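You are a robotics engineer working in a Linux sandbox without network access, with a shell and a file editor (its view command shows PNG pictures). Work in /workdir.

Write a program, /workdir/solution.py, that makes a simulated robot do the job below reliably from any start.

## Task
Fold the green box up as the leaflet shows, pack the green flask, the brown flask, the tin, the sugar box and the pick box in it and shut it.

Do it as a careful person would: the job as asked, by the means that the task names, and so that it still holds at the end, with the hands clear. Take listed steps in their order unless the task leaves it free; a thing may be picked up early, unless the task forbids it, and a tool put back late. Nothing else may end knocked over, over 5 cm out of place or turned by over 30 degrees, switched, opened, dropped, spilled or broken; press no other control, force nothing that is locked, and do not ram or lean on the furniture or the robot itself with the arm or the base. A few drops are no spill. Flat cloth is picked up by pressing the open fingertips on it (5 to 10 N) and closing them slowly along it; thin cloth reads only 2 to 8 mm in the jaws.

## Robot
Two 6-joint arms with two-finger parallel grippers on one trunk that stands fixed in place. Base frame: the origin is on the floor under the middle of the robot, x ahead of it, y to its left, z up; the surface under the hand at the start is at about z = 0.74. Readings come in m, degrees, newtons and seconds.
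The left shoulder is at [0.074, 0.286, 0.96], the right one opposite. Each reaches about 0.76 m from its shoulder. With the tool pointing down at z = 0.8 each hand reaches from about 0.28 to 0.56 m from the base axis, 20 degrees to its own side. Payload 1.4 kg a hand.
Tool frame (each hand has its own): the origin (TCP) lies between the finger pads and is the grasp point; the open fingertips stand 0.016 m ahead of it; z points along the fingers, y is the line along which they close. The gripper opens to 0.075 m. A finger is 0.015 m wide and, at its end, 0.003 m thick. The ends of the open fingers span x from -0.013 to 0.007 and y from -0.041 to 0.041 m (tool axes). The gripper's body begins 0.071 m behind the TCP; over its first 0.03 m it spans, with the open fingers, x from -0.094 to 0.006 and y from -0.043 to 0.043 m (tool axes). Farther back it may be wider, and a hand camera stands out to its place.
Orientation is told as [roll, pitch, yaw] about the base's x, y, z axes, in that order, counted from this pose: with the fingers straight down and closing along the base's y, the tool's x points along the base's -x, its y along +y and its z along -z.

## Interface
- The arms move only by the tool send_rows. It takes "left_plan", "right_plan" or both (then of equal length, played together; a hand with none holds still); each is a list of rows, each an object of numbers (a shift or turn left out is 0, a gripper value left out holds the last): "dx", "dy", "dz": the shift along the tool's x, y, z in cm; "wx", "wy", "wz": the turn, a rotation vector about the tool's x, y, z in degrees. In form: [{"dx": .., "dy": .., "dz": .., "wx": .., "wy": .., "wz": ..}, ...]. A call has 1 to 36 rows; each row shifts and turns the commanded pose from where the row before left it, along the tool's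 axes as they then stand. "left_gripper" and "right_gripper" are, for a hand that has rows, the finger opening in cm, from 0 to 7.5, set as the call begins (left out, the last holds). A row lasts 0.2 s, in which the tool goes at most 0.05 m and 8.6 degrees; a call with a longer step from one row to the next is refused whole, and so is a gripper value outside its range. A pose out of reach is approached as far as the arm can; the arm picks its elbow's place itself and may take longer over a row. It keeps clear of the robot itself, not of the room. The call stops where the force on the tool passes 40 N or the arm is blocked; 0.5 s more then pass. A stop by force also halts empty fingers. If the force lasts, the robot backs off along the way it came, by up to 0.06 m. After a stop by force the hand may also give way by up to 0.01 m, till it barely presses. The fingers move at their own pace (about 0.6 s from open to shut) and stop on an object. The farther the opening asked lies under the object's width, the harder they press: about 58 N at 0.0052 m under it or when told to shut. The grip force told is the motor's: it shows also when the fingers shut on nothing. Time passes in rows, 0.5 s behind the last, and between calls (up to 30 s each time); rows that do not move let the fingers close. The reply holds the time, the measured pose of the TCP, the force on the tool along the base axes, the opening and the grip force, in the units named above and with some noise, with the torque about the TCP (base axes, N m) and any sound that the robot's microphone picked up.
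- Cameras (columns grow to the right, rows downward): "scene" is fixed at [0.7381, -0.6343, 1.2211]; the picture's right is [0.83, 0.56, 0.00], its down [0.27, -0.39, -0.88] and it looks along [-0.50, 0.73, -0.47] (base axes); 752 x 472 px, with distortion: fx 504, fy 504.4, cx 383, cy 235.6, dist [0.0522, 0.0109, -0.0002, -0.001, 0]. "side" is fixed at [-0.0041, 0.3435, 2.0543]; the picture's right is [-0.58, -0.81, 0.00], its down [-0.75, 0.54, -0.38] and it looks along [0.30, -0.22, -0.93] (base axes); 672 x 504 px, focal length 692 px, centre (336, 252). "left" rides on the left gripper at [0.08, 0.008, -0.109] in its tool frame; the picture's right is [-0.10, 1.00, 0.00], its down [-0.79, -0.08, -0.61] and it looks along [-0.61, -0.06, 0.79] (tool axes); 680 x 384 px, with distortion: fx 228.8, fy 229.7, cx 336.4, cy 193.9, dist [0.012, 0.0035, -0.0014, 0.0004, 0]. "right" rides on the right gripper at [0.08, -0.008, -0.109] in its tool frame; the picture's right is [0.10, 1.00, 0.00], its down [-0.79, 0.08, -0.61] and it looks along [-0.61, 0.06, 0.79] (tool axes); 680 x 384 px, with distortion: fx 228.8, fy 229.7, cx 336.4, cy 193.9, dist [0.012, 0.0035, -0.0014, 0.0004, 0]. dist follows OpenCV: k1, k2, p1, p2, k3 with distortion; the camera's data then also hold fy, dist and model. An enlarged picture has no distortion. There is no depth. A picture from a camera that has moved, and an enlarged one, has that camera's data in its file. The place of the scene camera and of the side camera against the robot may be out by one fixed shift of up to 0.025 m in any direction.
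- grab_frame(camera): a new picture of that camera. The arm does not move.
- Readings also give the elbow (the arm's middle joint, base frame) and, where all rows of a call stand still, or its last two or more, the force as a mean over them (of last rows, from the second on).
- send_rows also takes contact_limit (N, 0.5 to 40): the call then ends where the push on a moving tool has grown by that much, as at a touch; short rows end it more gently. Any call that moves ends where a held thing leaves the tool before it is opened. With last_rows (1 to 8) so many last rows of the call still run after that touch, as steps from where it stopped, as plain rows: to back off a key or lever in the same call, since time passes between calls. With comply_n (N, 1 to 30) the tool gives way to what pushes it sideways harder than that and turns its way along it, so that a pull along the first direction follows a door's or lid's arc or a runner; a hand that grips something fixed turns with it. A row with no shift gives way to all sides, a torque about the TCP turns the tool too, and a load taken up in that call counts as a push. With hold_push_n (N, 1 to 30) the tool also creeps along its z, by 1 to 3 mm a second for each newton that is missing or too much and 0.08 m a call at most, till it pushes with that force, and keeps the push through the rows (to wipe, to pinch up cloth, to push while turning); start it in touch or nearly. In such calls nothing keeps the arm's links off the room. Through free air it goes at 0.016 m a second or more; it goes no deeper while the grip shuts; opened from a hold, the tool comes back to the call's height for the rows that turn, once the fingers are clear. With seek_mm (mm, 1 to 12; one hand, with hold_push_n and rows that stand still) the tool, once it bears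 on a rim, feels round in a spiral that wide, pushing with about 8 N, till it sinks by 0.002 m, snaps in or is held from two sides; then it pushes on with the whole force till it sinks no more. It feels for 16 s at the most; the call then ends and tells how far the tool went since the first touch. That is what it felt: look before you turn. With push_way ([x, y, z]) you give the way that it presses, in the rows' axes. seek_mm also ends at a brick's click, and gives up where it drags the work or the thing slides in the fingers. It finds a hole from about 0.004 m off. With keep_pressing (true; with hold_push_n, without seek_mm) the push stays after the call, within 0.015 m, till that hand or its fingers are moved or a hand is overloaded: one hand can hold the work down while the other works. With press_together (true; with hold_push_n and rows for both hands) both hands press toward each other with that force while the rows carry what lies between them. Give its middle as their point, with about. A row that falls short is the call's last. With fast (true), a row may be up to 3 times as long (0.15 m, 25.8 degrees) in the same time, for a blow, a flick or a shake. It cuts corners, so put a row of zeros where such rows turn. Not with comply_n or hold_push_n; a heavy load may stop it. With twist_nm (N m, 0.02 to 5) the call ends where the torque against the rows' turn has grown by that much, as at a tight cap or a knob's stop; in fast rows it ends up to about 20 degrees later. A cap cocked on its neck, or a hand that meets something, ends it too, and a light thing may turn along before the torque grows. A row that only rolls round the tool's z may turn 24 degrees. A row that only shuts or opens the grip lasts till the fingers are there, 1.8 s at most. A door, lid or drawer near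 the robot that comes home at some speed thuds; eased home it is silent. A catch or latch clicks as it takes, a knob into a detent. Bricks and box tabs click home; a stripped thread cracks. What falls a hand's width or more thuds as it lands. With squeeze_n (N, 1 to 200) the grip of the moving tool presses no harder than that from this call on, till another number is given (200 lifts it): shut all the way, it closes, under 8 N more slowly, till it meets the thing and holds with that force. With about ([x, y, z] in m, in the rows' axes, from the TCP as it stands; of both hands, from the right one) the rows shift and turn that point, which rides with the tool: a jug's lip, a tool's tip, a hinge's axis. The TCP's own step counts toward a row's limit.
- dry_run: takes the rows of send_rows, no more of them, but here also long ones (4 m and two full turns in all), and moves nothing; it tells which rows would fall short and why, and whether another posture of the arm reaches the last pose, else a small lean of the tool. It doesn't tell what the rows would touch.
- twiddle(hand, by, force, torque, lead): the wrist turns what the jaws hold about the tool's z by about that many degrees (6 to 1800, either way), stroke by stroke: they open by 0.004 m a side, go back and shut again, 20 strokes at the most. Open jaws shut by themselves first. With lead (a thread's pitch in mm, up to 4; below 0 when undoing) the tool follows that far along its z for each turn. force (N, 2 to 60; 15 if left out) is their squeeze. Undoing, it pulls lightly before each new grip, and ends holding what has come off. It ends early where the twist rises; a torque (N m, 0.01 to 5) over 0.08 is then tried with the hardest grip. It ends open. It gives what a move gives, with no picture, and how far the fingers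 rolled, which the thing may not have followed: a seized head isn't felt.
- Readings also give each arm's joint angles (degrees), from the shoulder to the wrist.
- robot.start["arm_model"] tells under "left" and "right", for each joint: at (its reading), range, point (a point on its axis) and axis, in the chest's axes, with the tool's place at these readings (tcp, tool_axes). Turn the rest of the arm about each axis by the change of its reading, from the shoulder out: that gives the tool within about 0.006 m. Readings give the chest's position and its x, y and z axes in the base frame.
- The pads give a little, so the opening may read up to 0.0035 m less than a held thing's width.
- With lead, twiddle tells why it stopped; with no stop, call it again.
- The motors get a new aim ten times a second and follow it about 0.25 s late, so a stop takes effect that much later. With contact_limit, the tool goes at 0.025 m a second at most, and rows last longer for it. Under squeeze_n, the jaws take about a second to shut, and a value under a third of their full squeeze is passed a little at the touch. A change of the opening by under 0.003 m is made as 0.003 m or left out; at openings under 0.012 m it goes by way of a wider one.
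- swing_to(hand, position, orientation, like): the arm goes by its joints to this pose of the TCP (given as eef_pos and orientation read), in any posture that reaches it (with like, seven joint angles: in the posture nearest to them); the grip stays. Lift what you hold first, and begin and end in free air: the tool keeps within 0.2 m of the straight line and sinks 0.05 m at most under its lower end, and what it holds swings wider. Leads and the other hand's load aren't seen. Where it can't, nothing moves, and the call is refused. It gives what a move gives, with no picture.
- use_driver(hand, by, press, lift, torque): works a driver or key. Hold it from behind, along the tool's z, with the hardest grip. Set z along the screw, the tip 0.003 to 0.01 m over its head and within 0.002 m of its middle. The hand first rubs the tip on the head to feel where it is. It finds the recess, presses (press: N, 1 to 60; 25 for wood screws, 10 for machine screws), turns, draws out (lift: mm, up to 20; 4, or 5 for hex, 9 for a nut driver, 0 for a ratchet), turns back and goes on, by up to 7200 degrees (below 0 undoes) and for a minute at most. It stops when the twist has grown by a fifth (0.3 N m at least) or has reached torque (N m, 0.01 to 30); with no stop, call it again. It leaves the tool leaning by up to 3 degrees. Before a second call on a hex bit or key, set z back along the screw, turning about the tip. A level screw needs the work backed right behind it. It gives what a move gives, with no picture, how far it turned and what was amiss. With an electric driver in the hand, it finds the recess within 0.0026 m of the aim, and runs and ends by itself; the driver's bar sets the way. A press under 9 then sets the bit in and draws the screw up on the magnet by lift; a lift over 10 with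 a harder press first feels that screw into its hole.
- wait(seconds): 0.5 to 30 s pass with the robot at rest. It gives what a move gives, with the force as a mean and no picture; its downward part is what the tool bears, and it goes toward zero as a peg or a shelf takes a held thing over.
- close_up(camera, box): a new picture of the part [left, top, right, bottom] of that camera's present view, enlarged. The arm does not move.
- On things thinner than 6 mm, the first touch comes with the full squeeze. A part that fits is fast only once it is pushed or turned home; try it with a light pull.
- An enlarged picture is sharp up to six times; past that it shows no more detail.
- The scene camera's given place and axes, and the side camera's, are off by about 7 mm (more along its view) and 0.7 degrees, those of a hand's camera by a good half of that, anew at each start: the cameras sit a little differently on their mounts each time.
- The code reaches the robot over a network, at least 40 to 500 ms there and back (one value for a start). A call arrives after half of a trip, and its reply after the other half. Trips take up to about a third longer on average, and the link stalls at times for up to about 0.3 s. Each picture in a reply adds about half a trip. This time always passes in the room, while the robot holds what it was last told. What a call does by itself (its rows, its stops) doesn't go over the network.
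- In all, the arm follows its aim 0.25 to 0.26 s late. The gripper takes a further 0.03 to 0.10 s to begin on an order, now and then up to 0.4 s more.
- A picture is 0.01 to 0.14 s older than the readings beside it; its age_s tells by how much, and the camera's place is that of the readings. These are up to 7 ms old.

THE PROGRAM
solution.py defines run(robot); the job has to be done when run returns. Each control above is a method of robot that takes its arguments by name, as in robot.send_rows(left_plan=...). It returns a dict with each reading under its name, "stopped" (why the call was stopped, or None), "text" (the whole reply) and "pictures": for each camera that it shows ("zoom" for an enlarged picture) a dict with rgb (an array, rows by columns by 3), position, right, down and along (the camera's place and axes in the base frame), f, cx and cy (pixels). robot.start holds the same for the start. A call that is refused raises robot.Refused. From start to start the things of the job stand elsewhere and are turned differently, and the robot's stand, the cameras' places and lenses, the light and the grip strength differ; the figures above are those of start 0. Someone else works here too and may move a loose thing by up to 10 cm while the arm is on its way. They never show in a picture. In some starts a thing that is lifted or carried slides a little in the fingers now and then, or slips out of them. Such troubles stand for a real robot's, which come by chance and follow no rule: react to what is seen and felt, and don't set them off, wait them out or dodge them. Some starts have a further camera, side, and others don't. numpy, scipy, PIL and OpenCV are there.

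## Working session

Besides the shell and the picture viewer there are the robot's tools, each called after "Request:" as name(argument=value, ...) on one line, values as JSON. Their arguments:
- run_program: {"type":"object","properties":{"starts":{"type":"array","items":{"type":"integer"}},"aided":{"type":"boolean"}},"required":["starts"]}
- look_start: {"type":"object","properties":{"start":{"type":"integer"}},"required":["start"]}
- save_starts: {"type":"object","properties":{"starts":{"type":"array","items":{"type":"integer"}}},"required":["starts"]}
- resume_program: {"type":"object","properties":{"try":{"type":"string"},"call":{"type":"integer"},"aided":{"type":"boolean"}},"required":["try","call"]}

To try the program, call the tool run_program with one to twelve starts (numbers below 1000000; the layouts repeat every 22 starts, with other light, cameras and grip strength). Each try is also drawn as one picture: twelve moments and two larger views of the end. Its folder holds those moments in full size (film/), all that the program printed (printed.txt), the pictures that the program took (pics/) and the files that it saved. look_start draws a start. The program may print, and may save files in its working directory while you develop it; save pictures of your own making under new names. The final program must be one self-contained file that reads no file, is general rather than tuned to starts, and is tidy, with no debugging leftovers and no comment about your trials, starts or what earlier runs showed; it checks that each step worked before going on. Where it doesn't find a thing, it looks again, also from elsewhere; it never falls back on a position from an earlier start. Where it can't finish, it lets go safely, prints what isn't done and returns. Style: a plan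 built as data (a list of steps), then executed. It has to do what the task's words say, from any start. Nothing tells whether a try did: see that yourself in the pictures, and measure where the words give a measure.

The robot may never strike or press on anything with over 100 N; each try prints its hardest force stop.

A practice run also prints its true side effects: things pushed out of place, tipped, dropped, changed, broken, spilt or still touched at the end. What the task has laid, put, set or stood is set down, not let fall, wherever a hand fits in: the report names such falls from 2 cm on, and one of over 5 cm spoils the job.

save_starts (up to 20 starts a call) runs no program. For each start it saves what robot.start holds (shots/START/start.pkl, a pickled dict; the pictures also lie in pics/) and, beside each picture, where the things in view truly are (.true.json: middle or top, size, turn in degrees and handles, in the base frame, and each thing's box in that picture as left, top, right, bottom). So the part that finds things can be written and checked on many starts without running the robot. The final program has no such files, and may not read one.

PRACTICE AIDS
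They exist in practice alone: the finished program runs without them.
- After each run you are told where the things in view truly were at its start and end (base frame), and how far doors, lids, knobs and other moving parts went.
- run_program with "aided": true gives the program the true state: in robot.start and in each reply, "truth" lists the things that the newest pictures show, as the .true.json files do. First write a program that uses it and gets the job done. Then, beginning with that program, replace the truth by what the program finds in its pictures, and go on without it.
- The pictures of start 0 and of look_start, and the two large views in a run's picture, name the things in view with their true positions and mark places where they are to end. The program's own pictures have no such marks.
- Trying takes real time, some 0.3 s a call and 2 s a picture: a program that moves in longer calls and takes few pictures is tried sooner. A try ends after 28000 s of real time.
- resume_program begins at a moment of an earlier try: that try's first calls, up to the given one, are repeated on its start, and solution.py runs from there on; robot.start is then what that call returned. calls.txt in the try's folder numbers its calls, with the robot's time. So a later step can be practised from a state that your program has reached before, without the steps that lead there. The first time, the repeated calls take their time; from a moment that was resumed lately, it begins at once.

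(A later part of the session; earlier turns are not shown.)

```bash
cd /workdir && wc -l src/*.py dev/*.py && cat src/a_geometry.py src/b_box.py
```

```text
   245 src/a_geometry.py
   124 src/b_box.py
   232 src/c_seeing.py
    88 src/d_goods.py
   142 src/e_hands.py
   202 src/f_bench.py
   289 src/g_folding.py
     6 src/h_packing.py
    58 src/i_plan.py
   114 dev/core.py
     7 dev/e1.py
    24 dev/e2.py
    15 dev/e3.py
    14 dev/e4.py
     5 dev/e5.py
     8 dev/e6.py
    43 dev/exp.py
   117 dev/hands.py
   189 dev/job.py
    74 dev/kin.py
    19 dev/lib.py
    22 dev/lib2.py
    40 dev/mock.py
   118 dev/model.py
    14 dev/p1.py
    24 dev/p2.py
    10 dev/p3.py
    24 dev/p4.py
    13 dev/p5.py
    60 dev/plan.py
    65 dev/rig.py
    20 dev/t1.py
    16 dev/t2.py
    15 dev/t3.py
    12 dev/t4.py
     4 dev/t5.py
     8 dev/v.py
  2480 total
"""Folds the green mailer box, packs the five goods in it and shuts it.

The left hand folds and packs; the right hand holds the blank, passes the goods over and
pushes the lid. Both arms are calibrated against the flat blank with their own cameras.
Lengths are in m, angles in degrees and forces in N unless a comment says otherwise.
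"""
import itertools
import re
from collections import namedtuple

import cv2
import numpy as np
from scipy import ndimage
from scipy.optimize import least_squares
from scipy.spatial.transform import Rotation

HANDS = ("left", "right")
TABLE = 0.74
UP = np.array([0, 0, 1.])
TIP = np.array([0, 0, .016])          # the fingertips in the tool's frame
DOWN = np.diag([-1., 1., -1.])        # the tool's axes at orientation 0, 0, 0


class Trouble(Exception):
    """Something did not go as meant; the step is begun anew."""


# ---------------------------------------------------------------- poses

def unit(v):
    return np.asarray(v, float) / (np.linalg.norm(v) + 1e-12)


def rot(axis, angle):
    return cv2.Rodrigues(unit(axis) * np.radians(angle))[0]


def rotvec(R):
    return np.degrees(Rotation.from_matrix(R).as_rotvec())


def pose(R=np.eye(3), p=(0, 0, 0)):
    T = np.eye(4)
    T[:3, :3], T[:3, 3] = R, p
    return T


def planar(x, y, z, yaw=0):
    return pose(rot(UP, yaw), (x, y, z))


def yaw_of(T):
    return np.degrees(np.arctan2(T[1, 0] - T[0, 1], T[0, 0] + T[1, 1]))


def inv(T):
    return pose(T[:3, :3].T, -T[:3, :3].T @ T[:3, 3])


def apply(T, p):
    return np.asarray(p, float) @ T[:3, :3].T + T[:3, 3]


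def shifted(T, d):
    return pose(p=d) @ T


def hinged(axis, angle, at):
    R = rot(axis, angle)
    return pose(R, at - R @ at)


def nudge(T, d):
    """T after a shift d[:3] and a turn d[3:] (radians) along its own axes."""
    return T @ pose(Rotation.from_rotvec(d[3:]).as_matrix(), d[:3])


def blend(A, B, t):
    w = Rotation.from_matrix(A[:3, :3].T @ B[:3, :3]).as_rotvec()
    return pose(A[:3, :3] @ Rotation.from_rotvec(w * t).as_matrix(), A[:3, 3] * (1 - t) + B[:3, 3] * t)


def apart(A, B):
    """The distance and the angle between two poses."""
    D = inv(A) @ B
    return np.linalg.norm(D[:3, 3]), np.linalg.norm(rotvec(D[:3, :3]))


def tool(z, x):
    z = unit(z)
    x = unit(x - z * np.dot(x, z))
    return np.column_stack([x, np.cross(z, x), z])


def attitude(azimuth, a=0, b=0):
    """Fingers down, the camera toward the azimuth, the hand's top leaning by a toward x and by b toward y."""
    return Rotation.from_rotvec(np.radians([-b, a, 0])).as_matrix() @ tool(-UP, rot(UP, azimuth)[:, 0])


def tip_pose(R, p, y=0):
    """The tool's pose with the point y beside the middle of the fingertips at p."""
    return pose(R, np.asarray(p, float) - R @ (0, y, TIP[2]))


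# ---------------------------------------------------------------- arms

LIMITS = np.array([[-148, 173], [-88, 118], [2, 175], [-88, 88], [2, 178], [-118, 118.]])
STIFFNESS = np.array([80, 80, 80, 10, 10, 10])      # N m per radian
SAG = np.array([0, .09, .13, .35, .7, 0])           # unread give, degrees per N m
LATER = np.array([0, 0, 0, .09, .09, .09])          # s by which the wrist lags the big joints


def sign_of(h):
    return 1 if h == "left" else -1


def foot(h):
    return np.array([.06, .3 * sign_of(h), .96])


def read_pose(reply, h):
    R = Rotation.from_euler("xyz", reply[h + "_orientation"], degrees=True).as_matrix()
    return pose(R @ DOWN, reply[h + "_eef_pos"])


def chain(h, q):
    """The tool's pose at the joint angles q, and a point on and the direction of each joint's axis."""
    s = sign_of(h)
    points = foot(h) + [[0, 0, 0], [.02, 0, 0], [.02, 0, .264], [-.04, 0, .509], [-.04, 0, .583], [-.04, 0, .583]]
    axes = np.array([[0, 0, -s], [0, 1, 0], [0, 1, 0], [0, 1, 0], [-s, 0, 0], [0, 1, 0.]])
    M, P, A = np.eye(4), [], []
    for p, a, angle in zip(points, axes, q):
        P.append(apply(M, p))
        A.append(M[:3, :3] @ a)
        M = M @ hinged(a, angle, p)
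    return M @ pose(tool((0, -s, 0), (1, 0, 0)), (.064, .1337 * s, 1.543)), np.array(P), np.array(A)


def fk(h, q):
    return chain(h, q)[0]


def ik(h, T):
    """The joint angles for a pose of the tool, and their least margin to a limit."""
    s, x, z = sign_of(h), T[:3, 0], T[:3, 2]
    wrist = T[:3, 3] - .044 * x - .1663 * z - foot(h)
    out = unit(wrist * [1, 1, 0])
    pitch = np.arctan2(z @ out, z[2])
    pitch += 2 * np.pi * (pitch < -1)
    r, height = wrist @ out - .02 - .074 * np.sin(pitch), wrist[2] - .074 * np.cos(pitch)
    upper, fore, d = .264, np.hypot(.06, .245), np.hypot(r, height)
    bend = np.arccos(np.clip((d * d - upper ** 2 - fore ** 2) / (2 * upper * fore), -1, 1))
    q2 = np.arctan2(r, height) - np.arctan2(fore * np.sin(bend), upper + fore * np.cos(bend))
    q3 = bend + np.arctan2(.06, .245)
    q5 = np.arccos(np.clip(-s * z @ np.cross(UP, out), -1, 1))
    across = np.cos(pitch) * out - np.sin(pitch) * UP
    q6 = np.arctan2(-s * np.cross(across, x) @ z, across @ x)
    q = np.degrees([-s * np.arctan2(out[1], out[0]), q2, q3, pitch - q2 - q3, q5, q6])
    return q, min((q - LIMITS[:, 0]).min(), (LIMITS[:, 1] - q).min(), (upper + fore - d) * 1000)


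def weight(h, q):
    """The torque of the arm's own weight on each joint."""
    T, P, A = chain(h, q)
    links = list(zip((1.5, 1, .5, .9), [*(P[1:4] + P[2:5]) / 2, P[4] + T[:3, 2] * .05]))
    torques = [sum(A[j] @ np.cross(at - P[j], -9.81 * mass * UP) for mass, at in links[j - 1:]) for j in range(1, 5)]
    return np.array([0, *torques, 0])


def strain(h, q, load):
    """How far the joints' aim must lie beyond q to exert load: a force (base axes) and its place (tool axes)."""
    T, P, A = chain(h, q)
    return np.degrees(np.cross(A, apply(T, load[3:]) - P) @ load[:3] / STIFFNESS)


def friction(h, q, load):
    """By how much each joint trails its aim, and by how much it sags."""
    own = weight(h, q)
    net = own - np.radians(strain(h, q, load)) * STIFFNESS
    return [.35, .15, .15, .7, .65, .6] + np.abs(net) * [.15, .15, .19, 1, 1, 0], own * [0, .03, .06, 0, 0, 0]


def camera_mount(h):
    s = sign_of(h)
    return pose(tool((-.61, -.06 * s, .79), (-.0977 * s, .9952, 0)), (.08, .008 * s, -.109))


class Arm:
    """Where a hand truly is for given joint readings, as learnt from its camera's views.

    The offsets of the joints, of the arm's foot and of the camera's mount are fitted; what they
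    leave over is kept as a smooth function of the joint angles.
    """
    PRIOR = np.r_[2, 2, 2, 5, 2, 2, 20, 20, 12, .4, .4, 4, 4, 4, .5, .5, .5]      # degrees and mm
    SPREAD = np.array([5, 2, 1.5, .2, .2, .2])
    NOISE = np.array([.8, .8, .8, .2, .2, .2])

    def __init__(self, h):
        self.h, self.x, self.seen, self.rest = h, np.zeros(17), [], None

    @staticmethod
    def likeness(A, B):
        return np.exp(-.5 * (((A[:, None] - B[None]) / [35, 25, 25, 50, 70, 200]) ** 2).sum(-1))

    def rigid(self, q, x):
        base = pose(p=foot(self.h) - .04 * UP)
        return nudge(base, np.r_[x[6:9] / 1000, np.radians(x[9:11]), 0]) @ inv(base) @ fk(self.h, q + x[:6])

    def mount(self, x=None):
        x = self.x if x is None else x
        return nudge(camera_mount(self.h), np.r_[x[11:14] / 1000, np.radians(x[14:])])

    def true_pose(self, q):
        T = self.rigid(q + weight(self.h, q) * SAG, self.x)
        if self.rest is None:
            return T
        d = (self.likeness(q[None], self.rest[0]) @ self.rest[1])[0]
        return pose(Rotation.from_rotvec(np.radians(d[3:])).as_matrix() @ T[:3, :3], T[:3, 3] + d[:3] / 1000)

    def joints_for(self, T):
        aim = T
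        for _ in range(4):
            q = ik(self.h, aim)[0]
            true, read = self.true_pose(q), fk(self.h, q)
            aim = pose(T[:3, :3] @ true[:3, :3].T @ read[:3, :3], read[:3, 3] + T[:3, 3] - true[:3, 3])
        return ik(self.h, aim)

    def learn(self, q, camera):
        self.seen.append((q, q + weight(self.h, q) * SAG, camera))
        Q = np.array([s[0] for s in self.seen])
        spreads = [self.likeness(Q, Q) * s ** 2 + np.eye(len(Q)) * n ** 2 for s, n in zip(self.SPREAD, self.NOISE)]
        whiten = [np.linalg.inv(np.linalg.cholesky(K)) for K in spreads]

        def errors(x):
            pairs = [(C @ inv(self.mount(x)), self.rigid(sagged, x)) for _, sagged, C in self.seen]
            return np.array([np.r_[(A - B)[:3, 3] * 1000, rotvec(A[:3, :3] @ B[:3, :3].T)] for A, B in pairs]).T

        def misfit(x):
            return np.concatenate([W @ e for W, e in zip(whiten, errors(x))] + [x / self.PRIOR])

        self.x = least_squares(misfit, self.x, max_nfev=3).x
        left_over = zip(self.SPREAD, spreads, errors(self.x))
        self.rest = Q, np.column_stack([s ** 2 * np.linalg.solve(K, e) for s, K, e in left_over])


# ---------------------------------------------------------------- the box
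# Its frame lies in the middle of the base: u runs away from the robot, v toward the front wall.

THICK = .0028
Panel = namedtuple("Panel", "parent at axis outline")


def make_panels():
    """The blank's panels, from their measures in mm: each with its crease and its outline."""
    def both(half):
        return half + [(-u, v) for u, v in half[::-1]]

    table = {
        "base": (None, (0, 0), (0, 0), both([(106.4, -81.6), (106.4, 81.8)])),
        "front": ("base", (0, 81.8), (1, 0), both([(107.8, 81.8), (107.8, 135)])),
        "top": ("front", (0, 135), (1, 0), both([(103.6, 135), (103.6, 142)])),
        "inner": ("top", (0, 142), (1, 0),
                  both([(103.3, 142), (100.3, 192.2), (77, 192.2), (74.5, 195.5), (44, 195.5), (41.5, 192.2)])),
        "back": ("base", (0, -81.6), (-1, 0), both([(106.4, -134.6), (106.4, -81.6)])),
        "lid": ("back", (0, -134.6), (-1, 0), both([(102.4, -287.5), (102.4, -134.6)])),
        "flap": ("lid", (0, -287.5), (-1, 0), both([(85.3, -331.5), (98, -287.5)]))}
    wall = [(106.4, -78.3), (159.5, -78.3), (159.5, 78.3), (106.4, 78.3)]
    ear = [(110, 78.3), (157.5, 78.3), (157.5, 118), (147.5, 138), (110, 138)]
    wing = [(101.9, -280.7), (146.8, -262), (146.8, -189.5), (137.5, -171), (129, -158), (120, -148.8),
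            (110.5, -142.8), (101.9, -140.8)]
    for side, s in (("far", 1), ("near", -1)):
        def mirrored(points, t=1):
            return [(s * u, t * v) for u, v in points][::s * t]
        table[side] = ("base", (s * 106.4, 0), (0, -s), mirrored(wall))
        table[side + " front ear"] = (side, (s * 133, 78.3), (1, 0), mirrored(ear))
        table[side + " back ear"] = (side, (s * 133, -78.3), (-1, 0), mirrored(ear, -1))
        table[side + " wing"] = ("lid", (s * 101.9, -211), (0, -s), mirrored(wing))
    return {name: Panel(parent, np.array([*at, 0]) / 1000, np.array([*axis, 0.]),
                        np.array([(u, v, 0) for u, v in outline]) / 1000)
            for name, (parent, at, axis, outline) in table.items()}


PANELS = make_panels()
NAMES = list(PANELS)
FLAT = dict.fromkeys(NAMES[1:], 0.)


def frames(B, angles):
    """The pose of each panel of a box that stands at B."""
    F = {"base": B}
    for name in NAMES[1:]:
        panel = PANELS[name]
        F[name] = F[panel.parent] @ hinged(panel.axis, angles.get(name, 0), panel.at)
    return F


def hangs_on(name, other):
    return name is not None and (name == other or hangs_on(PANELS[name].parent, other))


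def inside(outline, P):
    a, b = outline[:, None], np.roll(outline, -1, 0)[:, None]
    x, y = P[None, :, 0], P[None, :, 1]
    at = (b[..., 0] - a[..., 0]) * (y - a[..., 1]) / (b[..., 1] - a[..., 1] + 1e-12) + a[..., 0]
    return (((a[..., 1] > y) != (b[..., 1] > y)) & (x < at)).sum(0) % 2 == 1


def first_hit(F, eye, P):
    """Where the rays from eye through the points P first meet a panel, as a share of the way to P."""
    first = np.full(len(P), np.inf)
    for name, panel in PANELS.items():
        I = inv(F[name])
        e = apply(I, eye)
        d = apply(I, P) - e
        t = -e[2] / np.where(np.abs(d[:, 2]) < 1e-9, 1e-9, d[:, 2])
        first = np.where((t > 0) & (t < first) & inside(panel.outline, e + d * t[:, None]), t, first)
    return first


class Marks:
    """Points along the panels' outlines and on their faces, to compare with a picture."""

    def __init__(self):
        edge, face = [], []
        for i, (name, panel) in enumerate(PANELS.items()):
            joined = [p.outline for n, p in PANELS.items() if n == panel.parent or p.parent == name]
            for a, b in zip(panel.outline, np.roll(panel.outline, -1, 0)):
                count, along = round(np.linalg.norm(b - a) / .006), unit(b - a)
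                out = np.cross(along, UP)
                for s in (np.arange(count) + .5) / count if count > 1 else ():
                    p = a + (b - a) * s
                    edge.append((i, *p, *along, *out, not any(inside(o, p[None] + out * .005)[0] for o in joined)))
            low, high = panel.outline.min(0), panel.outline.max(0)
            grid = np.array([(u, v, 0) for u in np.arange(low[0] + .007, high[0] - .004, .013)
                             for v in np.arange(low[1] + .007, high[1] - .004, .013)]).reshape(-1, 3)
            face += [(i, *p) for p in grid[inside(panel.outline, grid)]]
        edge, face = np.array(edge), np.array(face)
        self.panel, self.cut = edge[:, 0].astype(int), edge[:, 10] > 0
        self.point, self.along, self.out = edge[:, 1:4], edge[:, 4:7], edge[:, 7:10]
        self.face_panel, self.face = face[:, 0].astype(int), face[:, 1:]
        self.hangs = np.array([[hangs_on(name, other) for other in NAMES] for name in NAMES])

    def faces(self, F):
        T = np.array([F[name] for name in NAMES])[self.face_panel]
        return np.einsum("nij,nj->ni", T[:, :3, :3], self.face) + T[:, :3, 3]


MARKS = Marks()


class Crease:
    """A panel's crease as it lies in the room, at a place along it."""

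    def __init__(self, F, name, along):
        panel = PANELS[name]
        parent, flat = F[panel.parent], np.cross(UP, panel.axis)
        self.length = ((panel.outline - panel.at) @ flat).max()
        self.at = apply(parent, np.where(panel.axis != 0, along, panel.at))
        self.flat, self.up, self.axis = (parent[:3, :3] @ d for d in (flat, UP, panel.axis))

    def out(self, angle):
        """The direction from the crease along the panel, folded by that angle."""
        return rot(self.axis, angle) @ self.flat

    def inward(self, angle):
        """The direction in which the panel folds on."""
        return rot(self.axis, angle) @ self.up
```

```bash
cd /workdir && cat src/e_hands.py src/f_bench.py
```

```text
# ---------------------------------------------------------------- moving the hands

# A stretch of a hand's path: the pose at its end (None to stay), the force that the fingers are to exert
# there, the speed, whether the joints take the shortest way, the rows of rest after it, and where the force bears.
Way = namedtuple("Way", "pose force speed free rest at", defaults=(None, np.zeros(3), .1, False, 0, TIP))


class Hands:
    """Moves the hands along true poses, making up for the friction and the give of the joints."""

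    def __init__(self, robot):
        self.robot, self.reply, self.clicks, self.carried = robot, robot.start, 0, None
        self.arm = {h: Arm(h) for h in HANDS}
        self.sent, self.aim, self.lead, self.load = {}, {}, {}, {}
        for h in HANDS:
            self.resync(h)

    def resync(self, h):
        self.sent[h], self.aim[h] = read_pose(self.reply, h), self.joints(h)
        self.lead[h], self.load[h] = np.zeros(6), np.r_[0, 0, 0, TIP]

    def joints(self, h):
        return ik(h, read_pose(self.reply, h))[0]

    def now(self, h):
        return self.arm[h].true_pose(self.joints(h))

    def goal(self, h):
        return self.arm[h].true_pose(self.aim[h])

    def width(self, h):
        return self.reply[h + "_gripper_width"]

    def felt(self, h):
        """The force that the fingers exert, as the give of the joints tells it."""
        q = self.joints(h)
        T, points, axes = chain(h, q)
        trail, sag = friction(h, q, self.load[h])
        give = ik(h, self.sent[h])[0] - q - self.lead[h] * trail + sag
        yielding = np.degrees(np.cross(axes, apply(T, self.load[h][3:]) - points) / STIFFNESS[:, None])
        return np.linalg.lstsq(yielding / trail[:, None], give / trail, rcond=None)[0]

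    def command(self, h, q, load, rate=0):
        """The pose to ask for so that the joints come to q under that load."""
        trail, sag = friction(h, q, load)
        q = q + self.lead[h] * trail - sag + strain(h, q, load) + LATER * rate
        return fk(h, np.clip(q, LIMITS[:, 0] + .3, LIMITS[:, 1] - .3))

    def track(self, h, ways):
        """The joint angles and the load for each row along the ways."""
        rows, last = [(self.aim[h], self.load[h])], self.goal(h)
        for way in ways:
            to, (q0, load0) = last if way.pose is None else way.pose, rows[-1]
            if way.free:
                q1, margin = self.arm[h].joints_for(to)
                count = int(np.abs((q1 - q0) / [4, 4, 5, 6, 6, 8]).max()) + 1
                part = [(q, margin) for q in np.linspace(q0, q1, count + 1)[1:]]
            else:
                distance, angle = apart(last, to)
                count = int(max(distance / way.speed, angle / 35, np.linalg.norm(way.force - load0[:3]) / 35) / .2) + 1
                part = [self.arm[h].joints_for(blend(last, to, (k + 1) / count)) for k in range(count)]
            if min(margin for _, margin in part) < -4:
                raise Trouble(f"the {h} hand does not reach so far")
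            rows += [(q, load0 + (np.r_[way.force, way.at] - load0) * (k + 1) / count) for k, (q, _) in enumerate(part)]
            rows += rows[-1:] * way.rest
            last = to
        return rows[1:]

    def go(self, ways, widths=None, **options):
        """Moves each hand along its list of ways, both at once, and sets the given openings."""
        tracks = {h: self.track(h, ways[h]) for h in ways}
        count = max(map(len, tracks.values()))
        poses = {h: [] for h in tracks}
        for h, rows in tracks.items():
            rows = rows + rows[-1:] * (count + 1 - len(rows))
            for (q, load), (after, _) in zip(rows, rows[1:]):
                self.lead[h] = np.clip(self.lead[h] + 6 * (q - self.aim[h]), -1, 1)
                self.aim[h], self.load[h] = q, load
                poses[h].append(self.command(h, q, load, (after - q) / .2))
        options.update({h + "_gripper": float(np.clip(w * 100, 0, 7.5)) for h, w in (widths or {}).items()})
        self.send(poses, options)

    def send(self, poses, options):
        rows, last = [], self.sent
        for row in zip(*poses.values()):
            row = dict(zip(poses, row))
            count = int(max(max(np.divide(apart(last[h], row[h]), (.048, 8.4))) for h in row)) + 1
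            rows += [{h: blend(last[h], row[h], (k + 1) / count) for h in row} for k in range(count)]
            last = row
        for first in range(0, len(rows), 36):
            part = rows[first:first + 36]
            steps = {h: [inv(a[h]) @ b[h] for a, b in zip([self.sent] + part, part)] for h in poses}
            self.take(self.robot.send_rows(**options, **{h + "_plan": [
                dict(zip(("dx", "dy", "dz", "wx", "wy", "wz"), map(float, [*D[:3, 3] * 100, *rotvec(D[:3, :3])])))
                for D in steps[h]] for h in steps}))
            self.sent = {**self.sent, **part[-1]}
            stop = self.reply["stopped"]
            if stop and "left the tool" in stop and not self.carried:
                done = first + int(re.search(r"row (\d+)", stop).group(1)) - 1
                rest = {h: [row.get(h, self.sent[h]) for row in rows[done:]] for h in HANDS}
                self.sent = {h: read_pose(self.reply, h) for h in HANDS}
                return self.send({h: [blend(self.sent[h], rest[h][0], t) for t in (.3, .6)] + rest[h] for h in HANDS}, options)
            why = stop or next((line for line in self.reply["text"].splitlines() if "out of reach" in line), None)
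            if why:
                for h in HANDS if stop else poses:
                    self.resync(h)
                raise Trouble(why)

    def take(self, reply):
        self.reply = reply
        self.clicks += str(reply.get("heard")).count("click")

    def dwell(self, seconds):
        self.take(self.robot.wait(seconds=seconds))

    def settle(self, h):
        """Works off what the friction has left of the way."""
        for _ in range(2):
            if apart(self.now(h), self.goal(h))[0] > .0025:
                short = self.aim[h] - self.joints(h)
                more = self.lead[h] + short / friction(h, self.aim[h], self.load[h])[0]
                turned = np.where(short * self.lead[h] > 0, more, np.sign(short) * .75)
                self.lead[h] = np.where(np.abs(short) < .1, self.lead[h], turned)
                self.send({h: [self.command(h, self.aim[h], self.load[h])] * 2}, {})

    def eased(self, h, T):
        """T, leaning about the fingertips toward the shoulder as far as the arm needs."""
        tip = apply(T, TIP)
        for lean in range(0, 60, 2):
            leaning = tip_pose(rot(np.cross(tip - foot(h), UP), lean) @ T[:3, :3], tip)
            q = self.arm[h].joints_for(leaning)[0]
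            if q[2] > 38 and q[3] < 84:
                break
        return leaning

    def over(self, h, T, height):
        """The ways up from where the hand is, across at that height over the table, and down to T."""
        def high(T):
            return self.eased(h, shifted(T, UP * max(0, TABLE + height - apply(T, TIP)[2])))
        return [Way(), Way(high(self.goal(h))), Way(high(T), free=True), Way(T, speed=.08)]


# ---------------------------------------------------------------- finding and shifting the box

FLOOR = TABLE + THICK / 2
PARKING = {"left": tip_pose(attitude(200), (.3, .47, .94)), "right": tip_pose(attitude(180), (.33, -.3, .95))}
VIEWS = {"whole": tip_pose(attitude(180), (-.07, -.03, .21)), "walls": tip_pose(attitude(90), (0, .03, .21)),
         "wings": tip_pose(attitude(90, 0, 10), (0, -.1, .2)), "flap": tip_pose(attitude(90, 0, 15), (0, -.2, .2))}
# Views to calibrate from: the fingertips' place in the box's frame, and the hand's spin, sideways lean and outward tilt.
FIRST_LESSONS = {"left": [(-.06, .05, .12, 0, 0, 15), (0, -.05, .1, 60, 0, 10)]}
LESSONS = {"left": [(-.06, .05, .12, 0, 0, 15), (.1, -.02, .1, 85, 0, 10), (-.1, -.05, .1, 85, 0, 10),
                    (0, -.1, .1, -75, 20, 10), (.1, -.2, .1, 0, -25, 35), (0, .03, .2, -90, 0, 0)],
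           "right": [(-.08, -.3, .14, 0, 0, 25), (-.03, -.25, .1, 70, 0, 30), (0, -.2, .1, -70, 15, 35),
                     (0, -.15, .1, 0, -20, 45)]}
FRONT_GRIP = tip_pose(attitude(180, -15), (0, .0783, .026))
BODY = .234       # the least x that a hand may be sent to


class Bench(Hands):
    """Knows where the box stands and how it is folded, and shifts it to where the hands reach it well."""

    def __init__(self, robot):
        super().__init__(robot)
        self.B, self.angles, self.locked = None, dict(FLAT), False
        self.room, self.body, self.braced = None, BODY, {}

    def sight(self, camera):
        picture = self.robot.grab_frame(camera=camera)["pictures"][camera]
        C = self.now(camera) @ self.arm[camera].mount() if camera in HANDS else camera_pose(picture)
        return Sight(picture, C, [(self.now(h), self.width(h)) for h in HANDS])

    def clearance(self):
        """The height at which a hand passes over the box."""
        F = frames(np.eye(4), self.angles)
        return .03 + max(.02, *(apply(F[name], panel.outline)[:, 2].max() for name, panel in PANELS.items()))

    def placed(self, ways):
        return [way._replace(pose=None if way.pose is None else self.B @ way.pose, force=self.B[:3, :3] @ way.force)
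                for way in ways]

    def work(self, h, *ways, width=None, **options):
        """Moves a hand along ways that are given in the box's frame."""
        self.go({h: self.placed(ways)}, None if width is None else {h: width}, **options)

    def travel(self, h, T, width=None, height=None):
        self.braced.pop(h, None)
        self.go({h: self.over(h, T, height or self.clearance())}, None if width is None else {h: width},
                **({} if width is None else {"squeeze_n": 200}))

    def park(self, h):
        if apart(self.goal(h), PARKING[h])[0] > .02:
            self.travel(h, self.eased(h, PARKING[h]), height=self.B is None and .1)

    def look(self, h, changed=(), search=False):
        """Takes the box's place and the changed folds from a hand's picture; tells whether it shows the box so."""
        sight = self.sight(h)
        spread = {name: 15 if name in changed else 3 if abs(angle) > 5 else 1 for name, angle in self.angles.items()}

        def fitted(place):
            fit = sight.fit(sight.C, place, self.angles, spread)
            if not changed:
                return fit
            folds = sight.refold(fit.camera, fit.place, fit.angles, changed)
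            return max(fit, sight.fit(sight.C, fit.place, folds, spread, (5, 3, 3)), key=lambda f: f.merit)

        fit = fitted(self.B)
        if search and fit.share < .7:
            fit = max(fit, *map(fitted, sight.search(self.B, self.angles)[:4]), key=lambda f: f.merit)
        if fit.sound:
            self.B = fit.place
            self.angles.update({name: fit.angles[name] for name in changed if fit.doubt[name] < 6})
        return fit.sound

    def survey(self, view="whole", *changed):
        """Looks the box over with the left hand, from elsewhere too if need be."""
        for view in (view, "walls" if view == "whole" else "whole"):
            self.travel("left", self.eased("left", self.B @ VIEWS[view]), 0)
            if self.look("left", changed, search=True):
                return
        raise Trouble("the box is not to be seen")

    def approach(self, h, T, width=None, height=None):
        """Brings a hand to a pose in the box's frame, and sees from there that the box has not been moved."""
        before = self.B
        self.travel(h, self.B @ T, width, height)
        if not self.look(h) or apart(before, self.B)[0] > .02:
            if self.carried:
                raise Trouble("the box is not where it was")
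            self.park(h)
            self.survey()
            if apart(before, self.B)[0] > .02:
                raise Trouble("the box has been moved")
            self.park("left")
            self.travel(h, self.B @ T, width)
        self.work(h, Way(T, speed=.03))
        self.settle(h)

    def brace(self, h, at, lean):
        """Holds the card down on the table with shut fingers."""
        if self.braced.get(h) != (at, lean):
            T = self.eased(h, self.B @ tip_pose(attitude(*lean), (*at, THICK / 2)))
            self.travel(h, shifted(T, .012 * UP), 0)
            self.go({h: [Way(T, speed=.03), Way(force=-20 * UP, rest=1)]})
            self.braced[h] = at, lean

    def find_flat(self):
        """Finds the flat blank roughly, with whichever camera shows it."""
        for camera in ("scene", "left", "side", "right"):
            if camera in self.robot.start["pictures"]:
                sight = self.sight(camera)
                seen_from = find_blank(sight)
                if seen_from is not None:
                    B = sight.C @ inv(seen_from)
                    return planar(B[0, 3], B[1, 3], FLOOR, yaw_of(B))
        raise Trouble("the blank is not to be seen")

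    def learn(self, h, T):
        self.travel(h, self.eased(h, T), 0, .09)
        sight = self.sight(h)
        seen_from = find_blank(sight, self.B)
        if seen_from is None and not self.arm[h].seen:
            seen_from = find_blank(sight)
        if seen_from is not None:
            if h == "left" and not self.arm[h].seen:
                self.B = shifted(self.B, (sight.C - self.B @ seen_from)[:3, 3] * [1, 1, 0])
            self.arm[h].learn(self.joints(h), self.B @ seen_from)

    def calibrate(self, lessons):
        """Learns where the hands truly are from their views of the flat blank."""
        self.arm["left"].seen = []
        self.learn("left", self.B @ VIEWS["whole"])
        for h, views in lessons.items():
            for *place, spin, lean, tilt in views:
                tip = apply(self.B, place)
                out = unit((tip - foot(h)) * [1, 1, 0])
                self.learn(h, tip_pose(rot(np.cross(out, UP), tilt) @ rot(out, lean) @ rot(UP, spin) @ tool(-UP, -out), tip))
            if len(self.arm[h].seen) < min(len(views), 4):
                raise Trouble(f"the {h} hand's camera does not show the blank")
            if "right" in lessons:
                self.park(h)
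        before = self.B
        self.survey()
        if apart(before, self.B)[0] > .006:
            raise Trouble("the blank has been moved")

    def set_up(self):
        """Finds the blank, draws it in front of the left arm and calibrates both arms on it."""
        self.arm = {h: Arm(h) for h in HANDS}
        self.B = self.find_flat()
        self.calibrate(FIRST_LESSONS)
        if self.room is None:
            near = min(apply(self.B, panel.outline)[:, 0].min() for panel in PANELS.values())
            self.room = near, self.B[0, 3] + .215
        self.station("far")
        self.calibrate(LESSONS)

    def station(self, side, y=.35):
        """Shifts the box so that the left hand can work on its far side, its near side or its middle."""
        arm, (table_edge, leaflet) = self.arm["left"], self.room
        far = min(foot("left")[0] + arm.x[6] / 1000 + .513, leaflet) - .16
        q = arm.joints_for(tip_pose(rot((0, 1, 0), -4) @ attitude(270), (.28, y, TABLE)))[0]
        sent = self.command("left", q, np.r_[5, 0, -20, TIP])[0, 3]
        near = max(.28 + self.body - sent + .128, table_edge + .16)
        low, high = {"far": (far - .03, far), "near": (near, near + .03),
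                     "middle": (min(max(far - .03, table_edge + .1), far - .01), far + .02)}[side]
        for _ in range(5):
            if low <= self.B[0, 3] <= high and abs(self.B[1, 3] - y) < .015 and abs(yaw_of(self.B)) < 3:
                return
            self.park("right")
            (self.slide if self.locked else self.drag)(planar(np.clip(self.B[0, 3], low + .012, high - .012), y, FLOOR))
            self.survey()
        raise Trouble("the box does not come to its place")

    def drag(self, to):
        """Draws the blank over the table with the fingertips pressed on its base."""
        T, down = tip_pose(attitude(180), (0, 0, THICK / 2)), -20 * UP
        self.approach("left", shifted(T, .02 * UP), .075)
        pull = down + 10 * unit((to - self.B)[:3, 3])
        self.work("left", Way(T, speed=.03), Way(force=down, rest=1))
        self.go({"left": [Way(force=pull), Way(to @ T, pull, .06, rest=1), Way(force=down), Way(),
                          Way(shifted(to @ T, .03 * UP))]})
        self.B = blend(self.B, to, .9)

    def grip_front(self):
        self.approach("left", shifted(FRONT_GRIP, .045 * UP), .035)
        self.work("left", Way(FRONT_GRIP, speed=.05))
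        self.work("left", Way(rest=5), width=0, squeeze_n=30)
        if not .004 < self.width("left") < .016:
            raise Trouble("the front wall is not between the fingers")

    def carry_front(self, to):
        self.go({"left": [Way(to @ FRONT_GRIP, -2 * UP, .06, rest=1)]})
        self.B = to

    def release_front(self):
        self.work("left", Way(rest=2), Way(shifted(FRONT_GRIP, .06 * UP)), width=.035, squeeze_n=200)

    def slide(self, to):
        """Slides the folded tray over the table by its front wall."""
        self.grip_front()
        self.carry_front(to)
        self.release_front()
```

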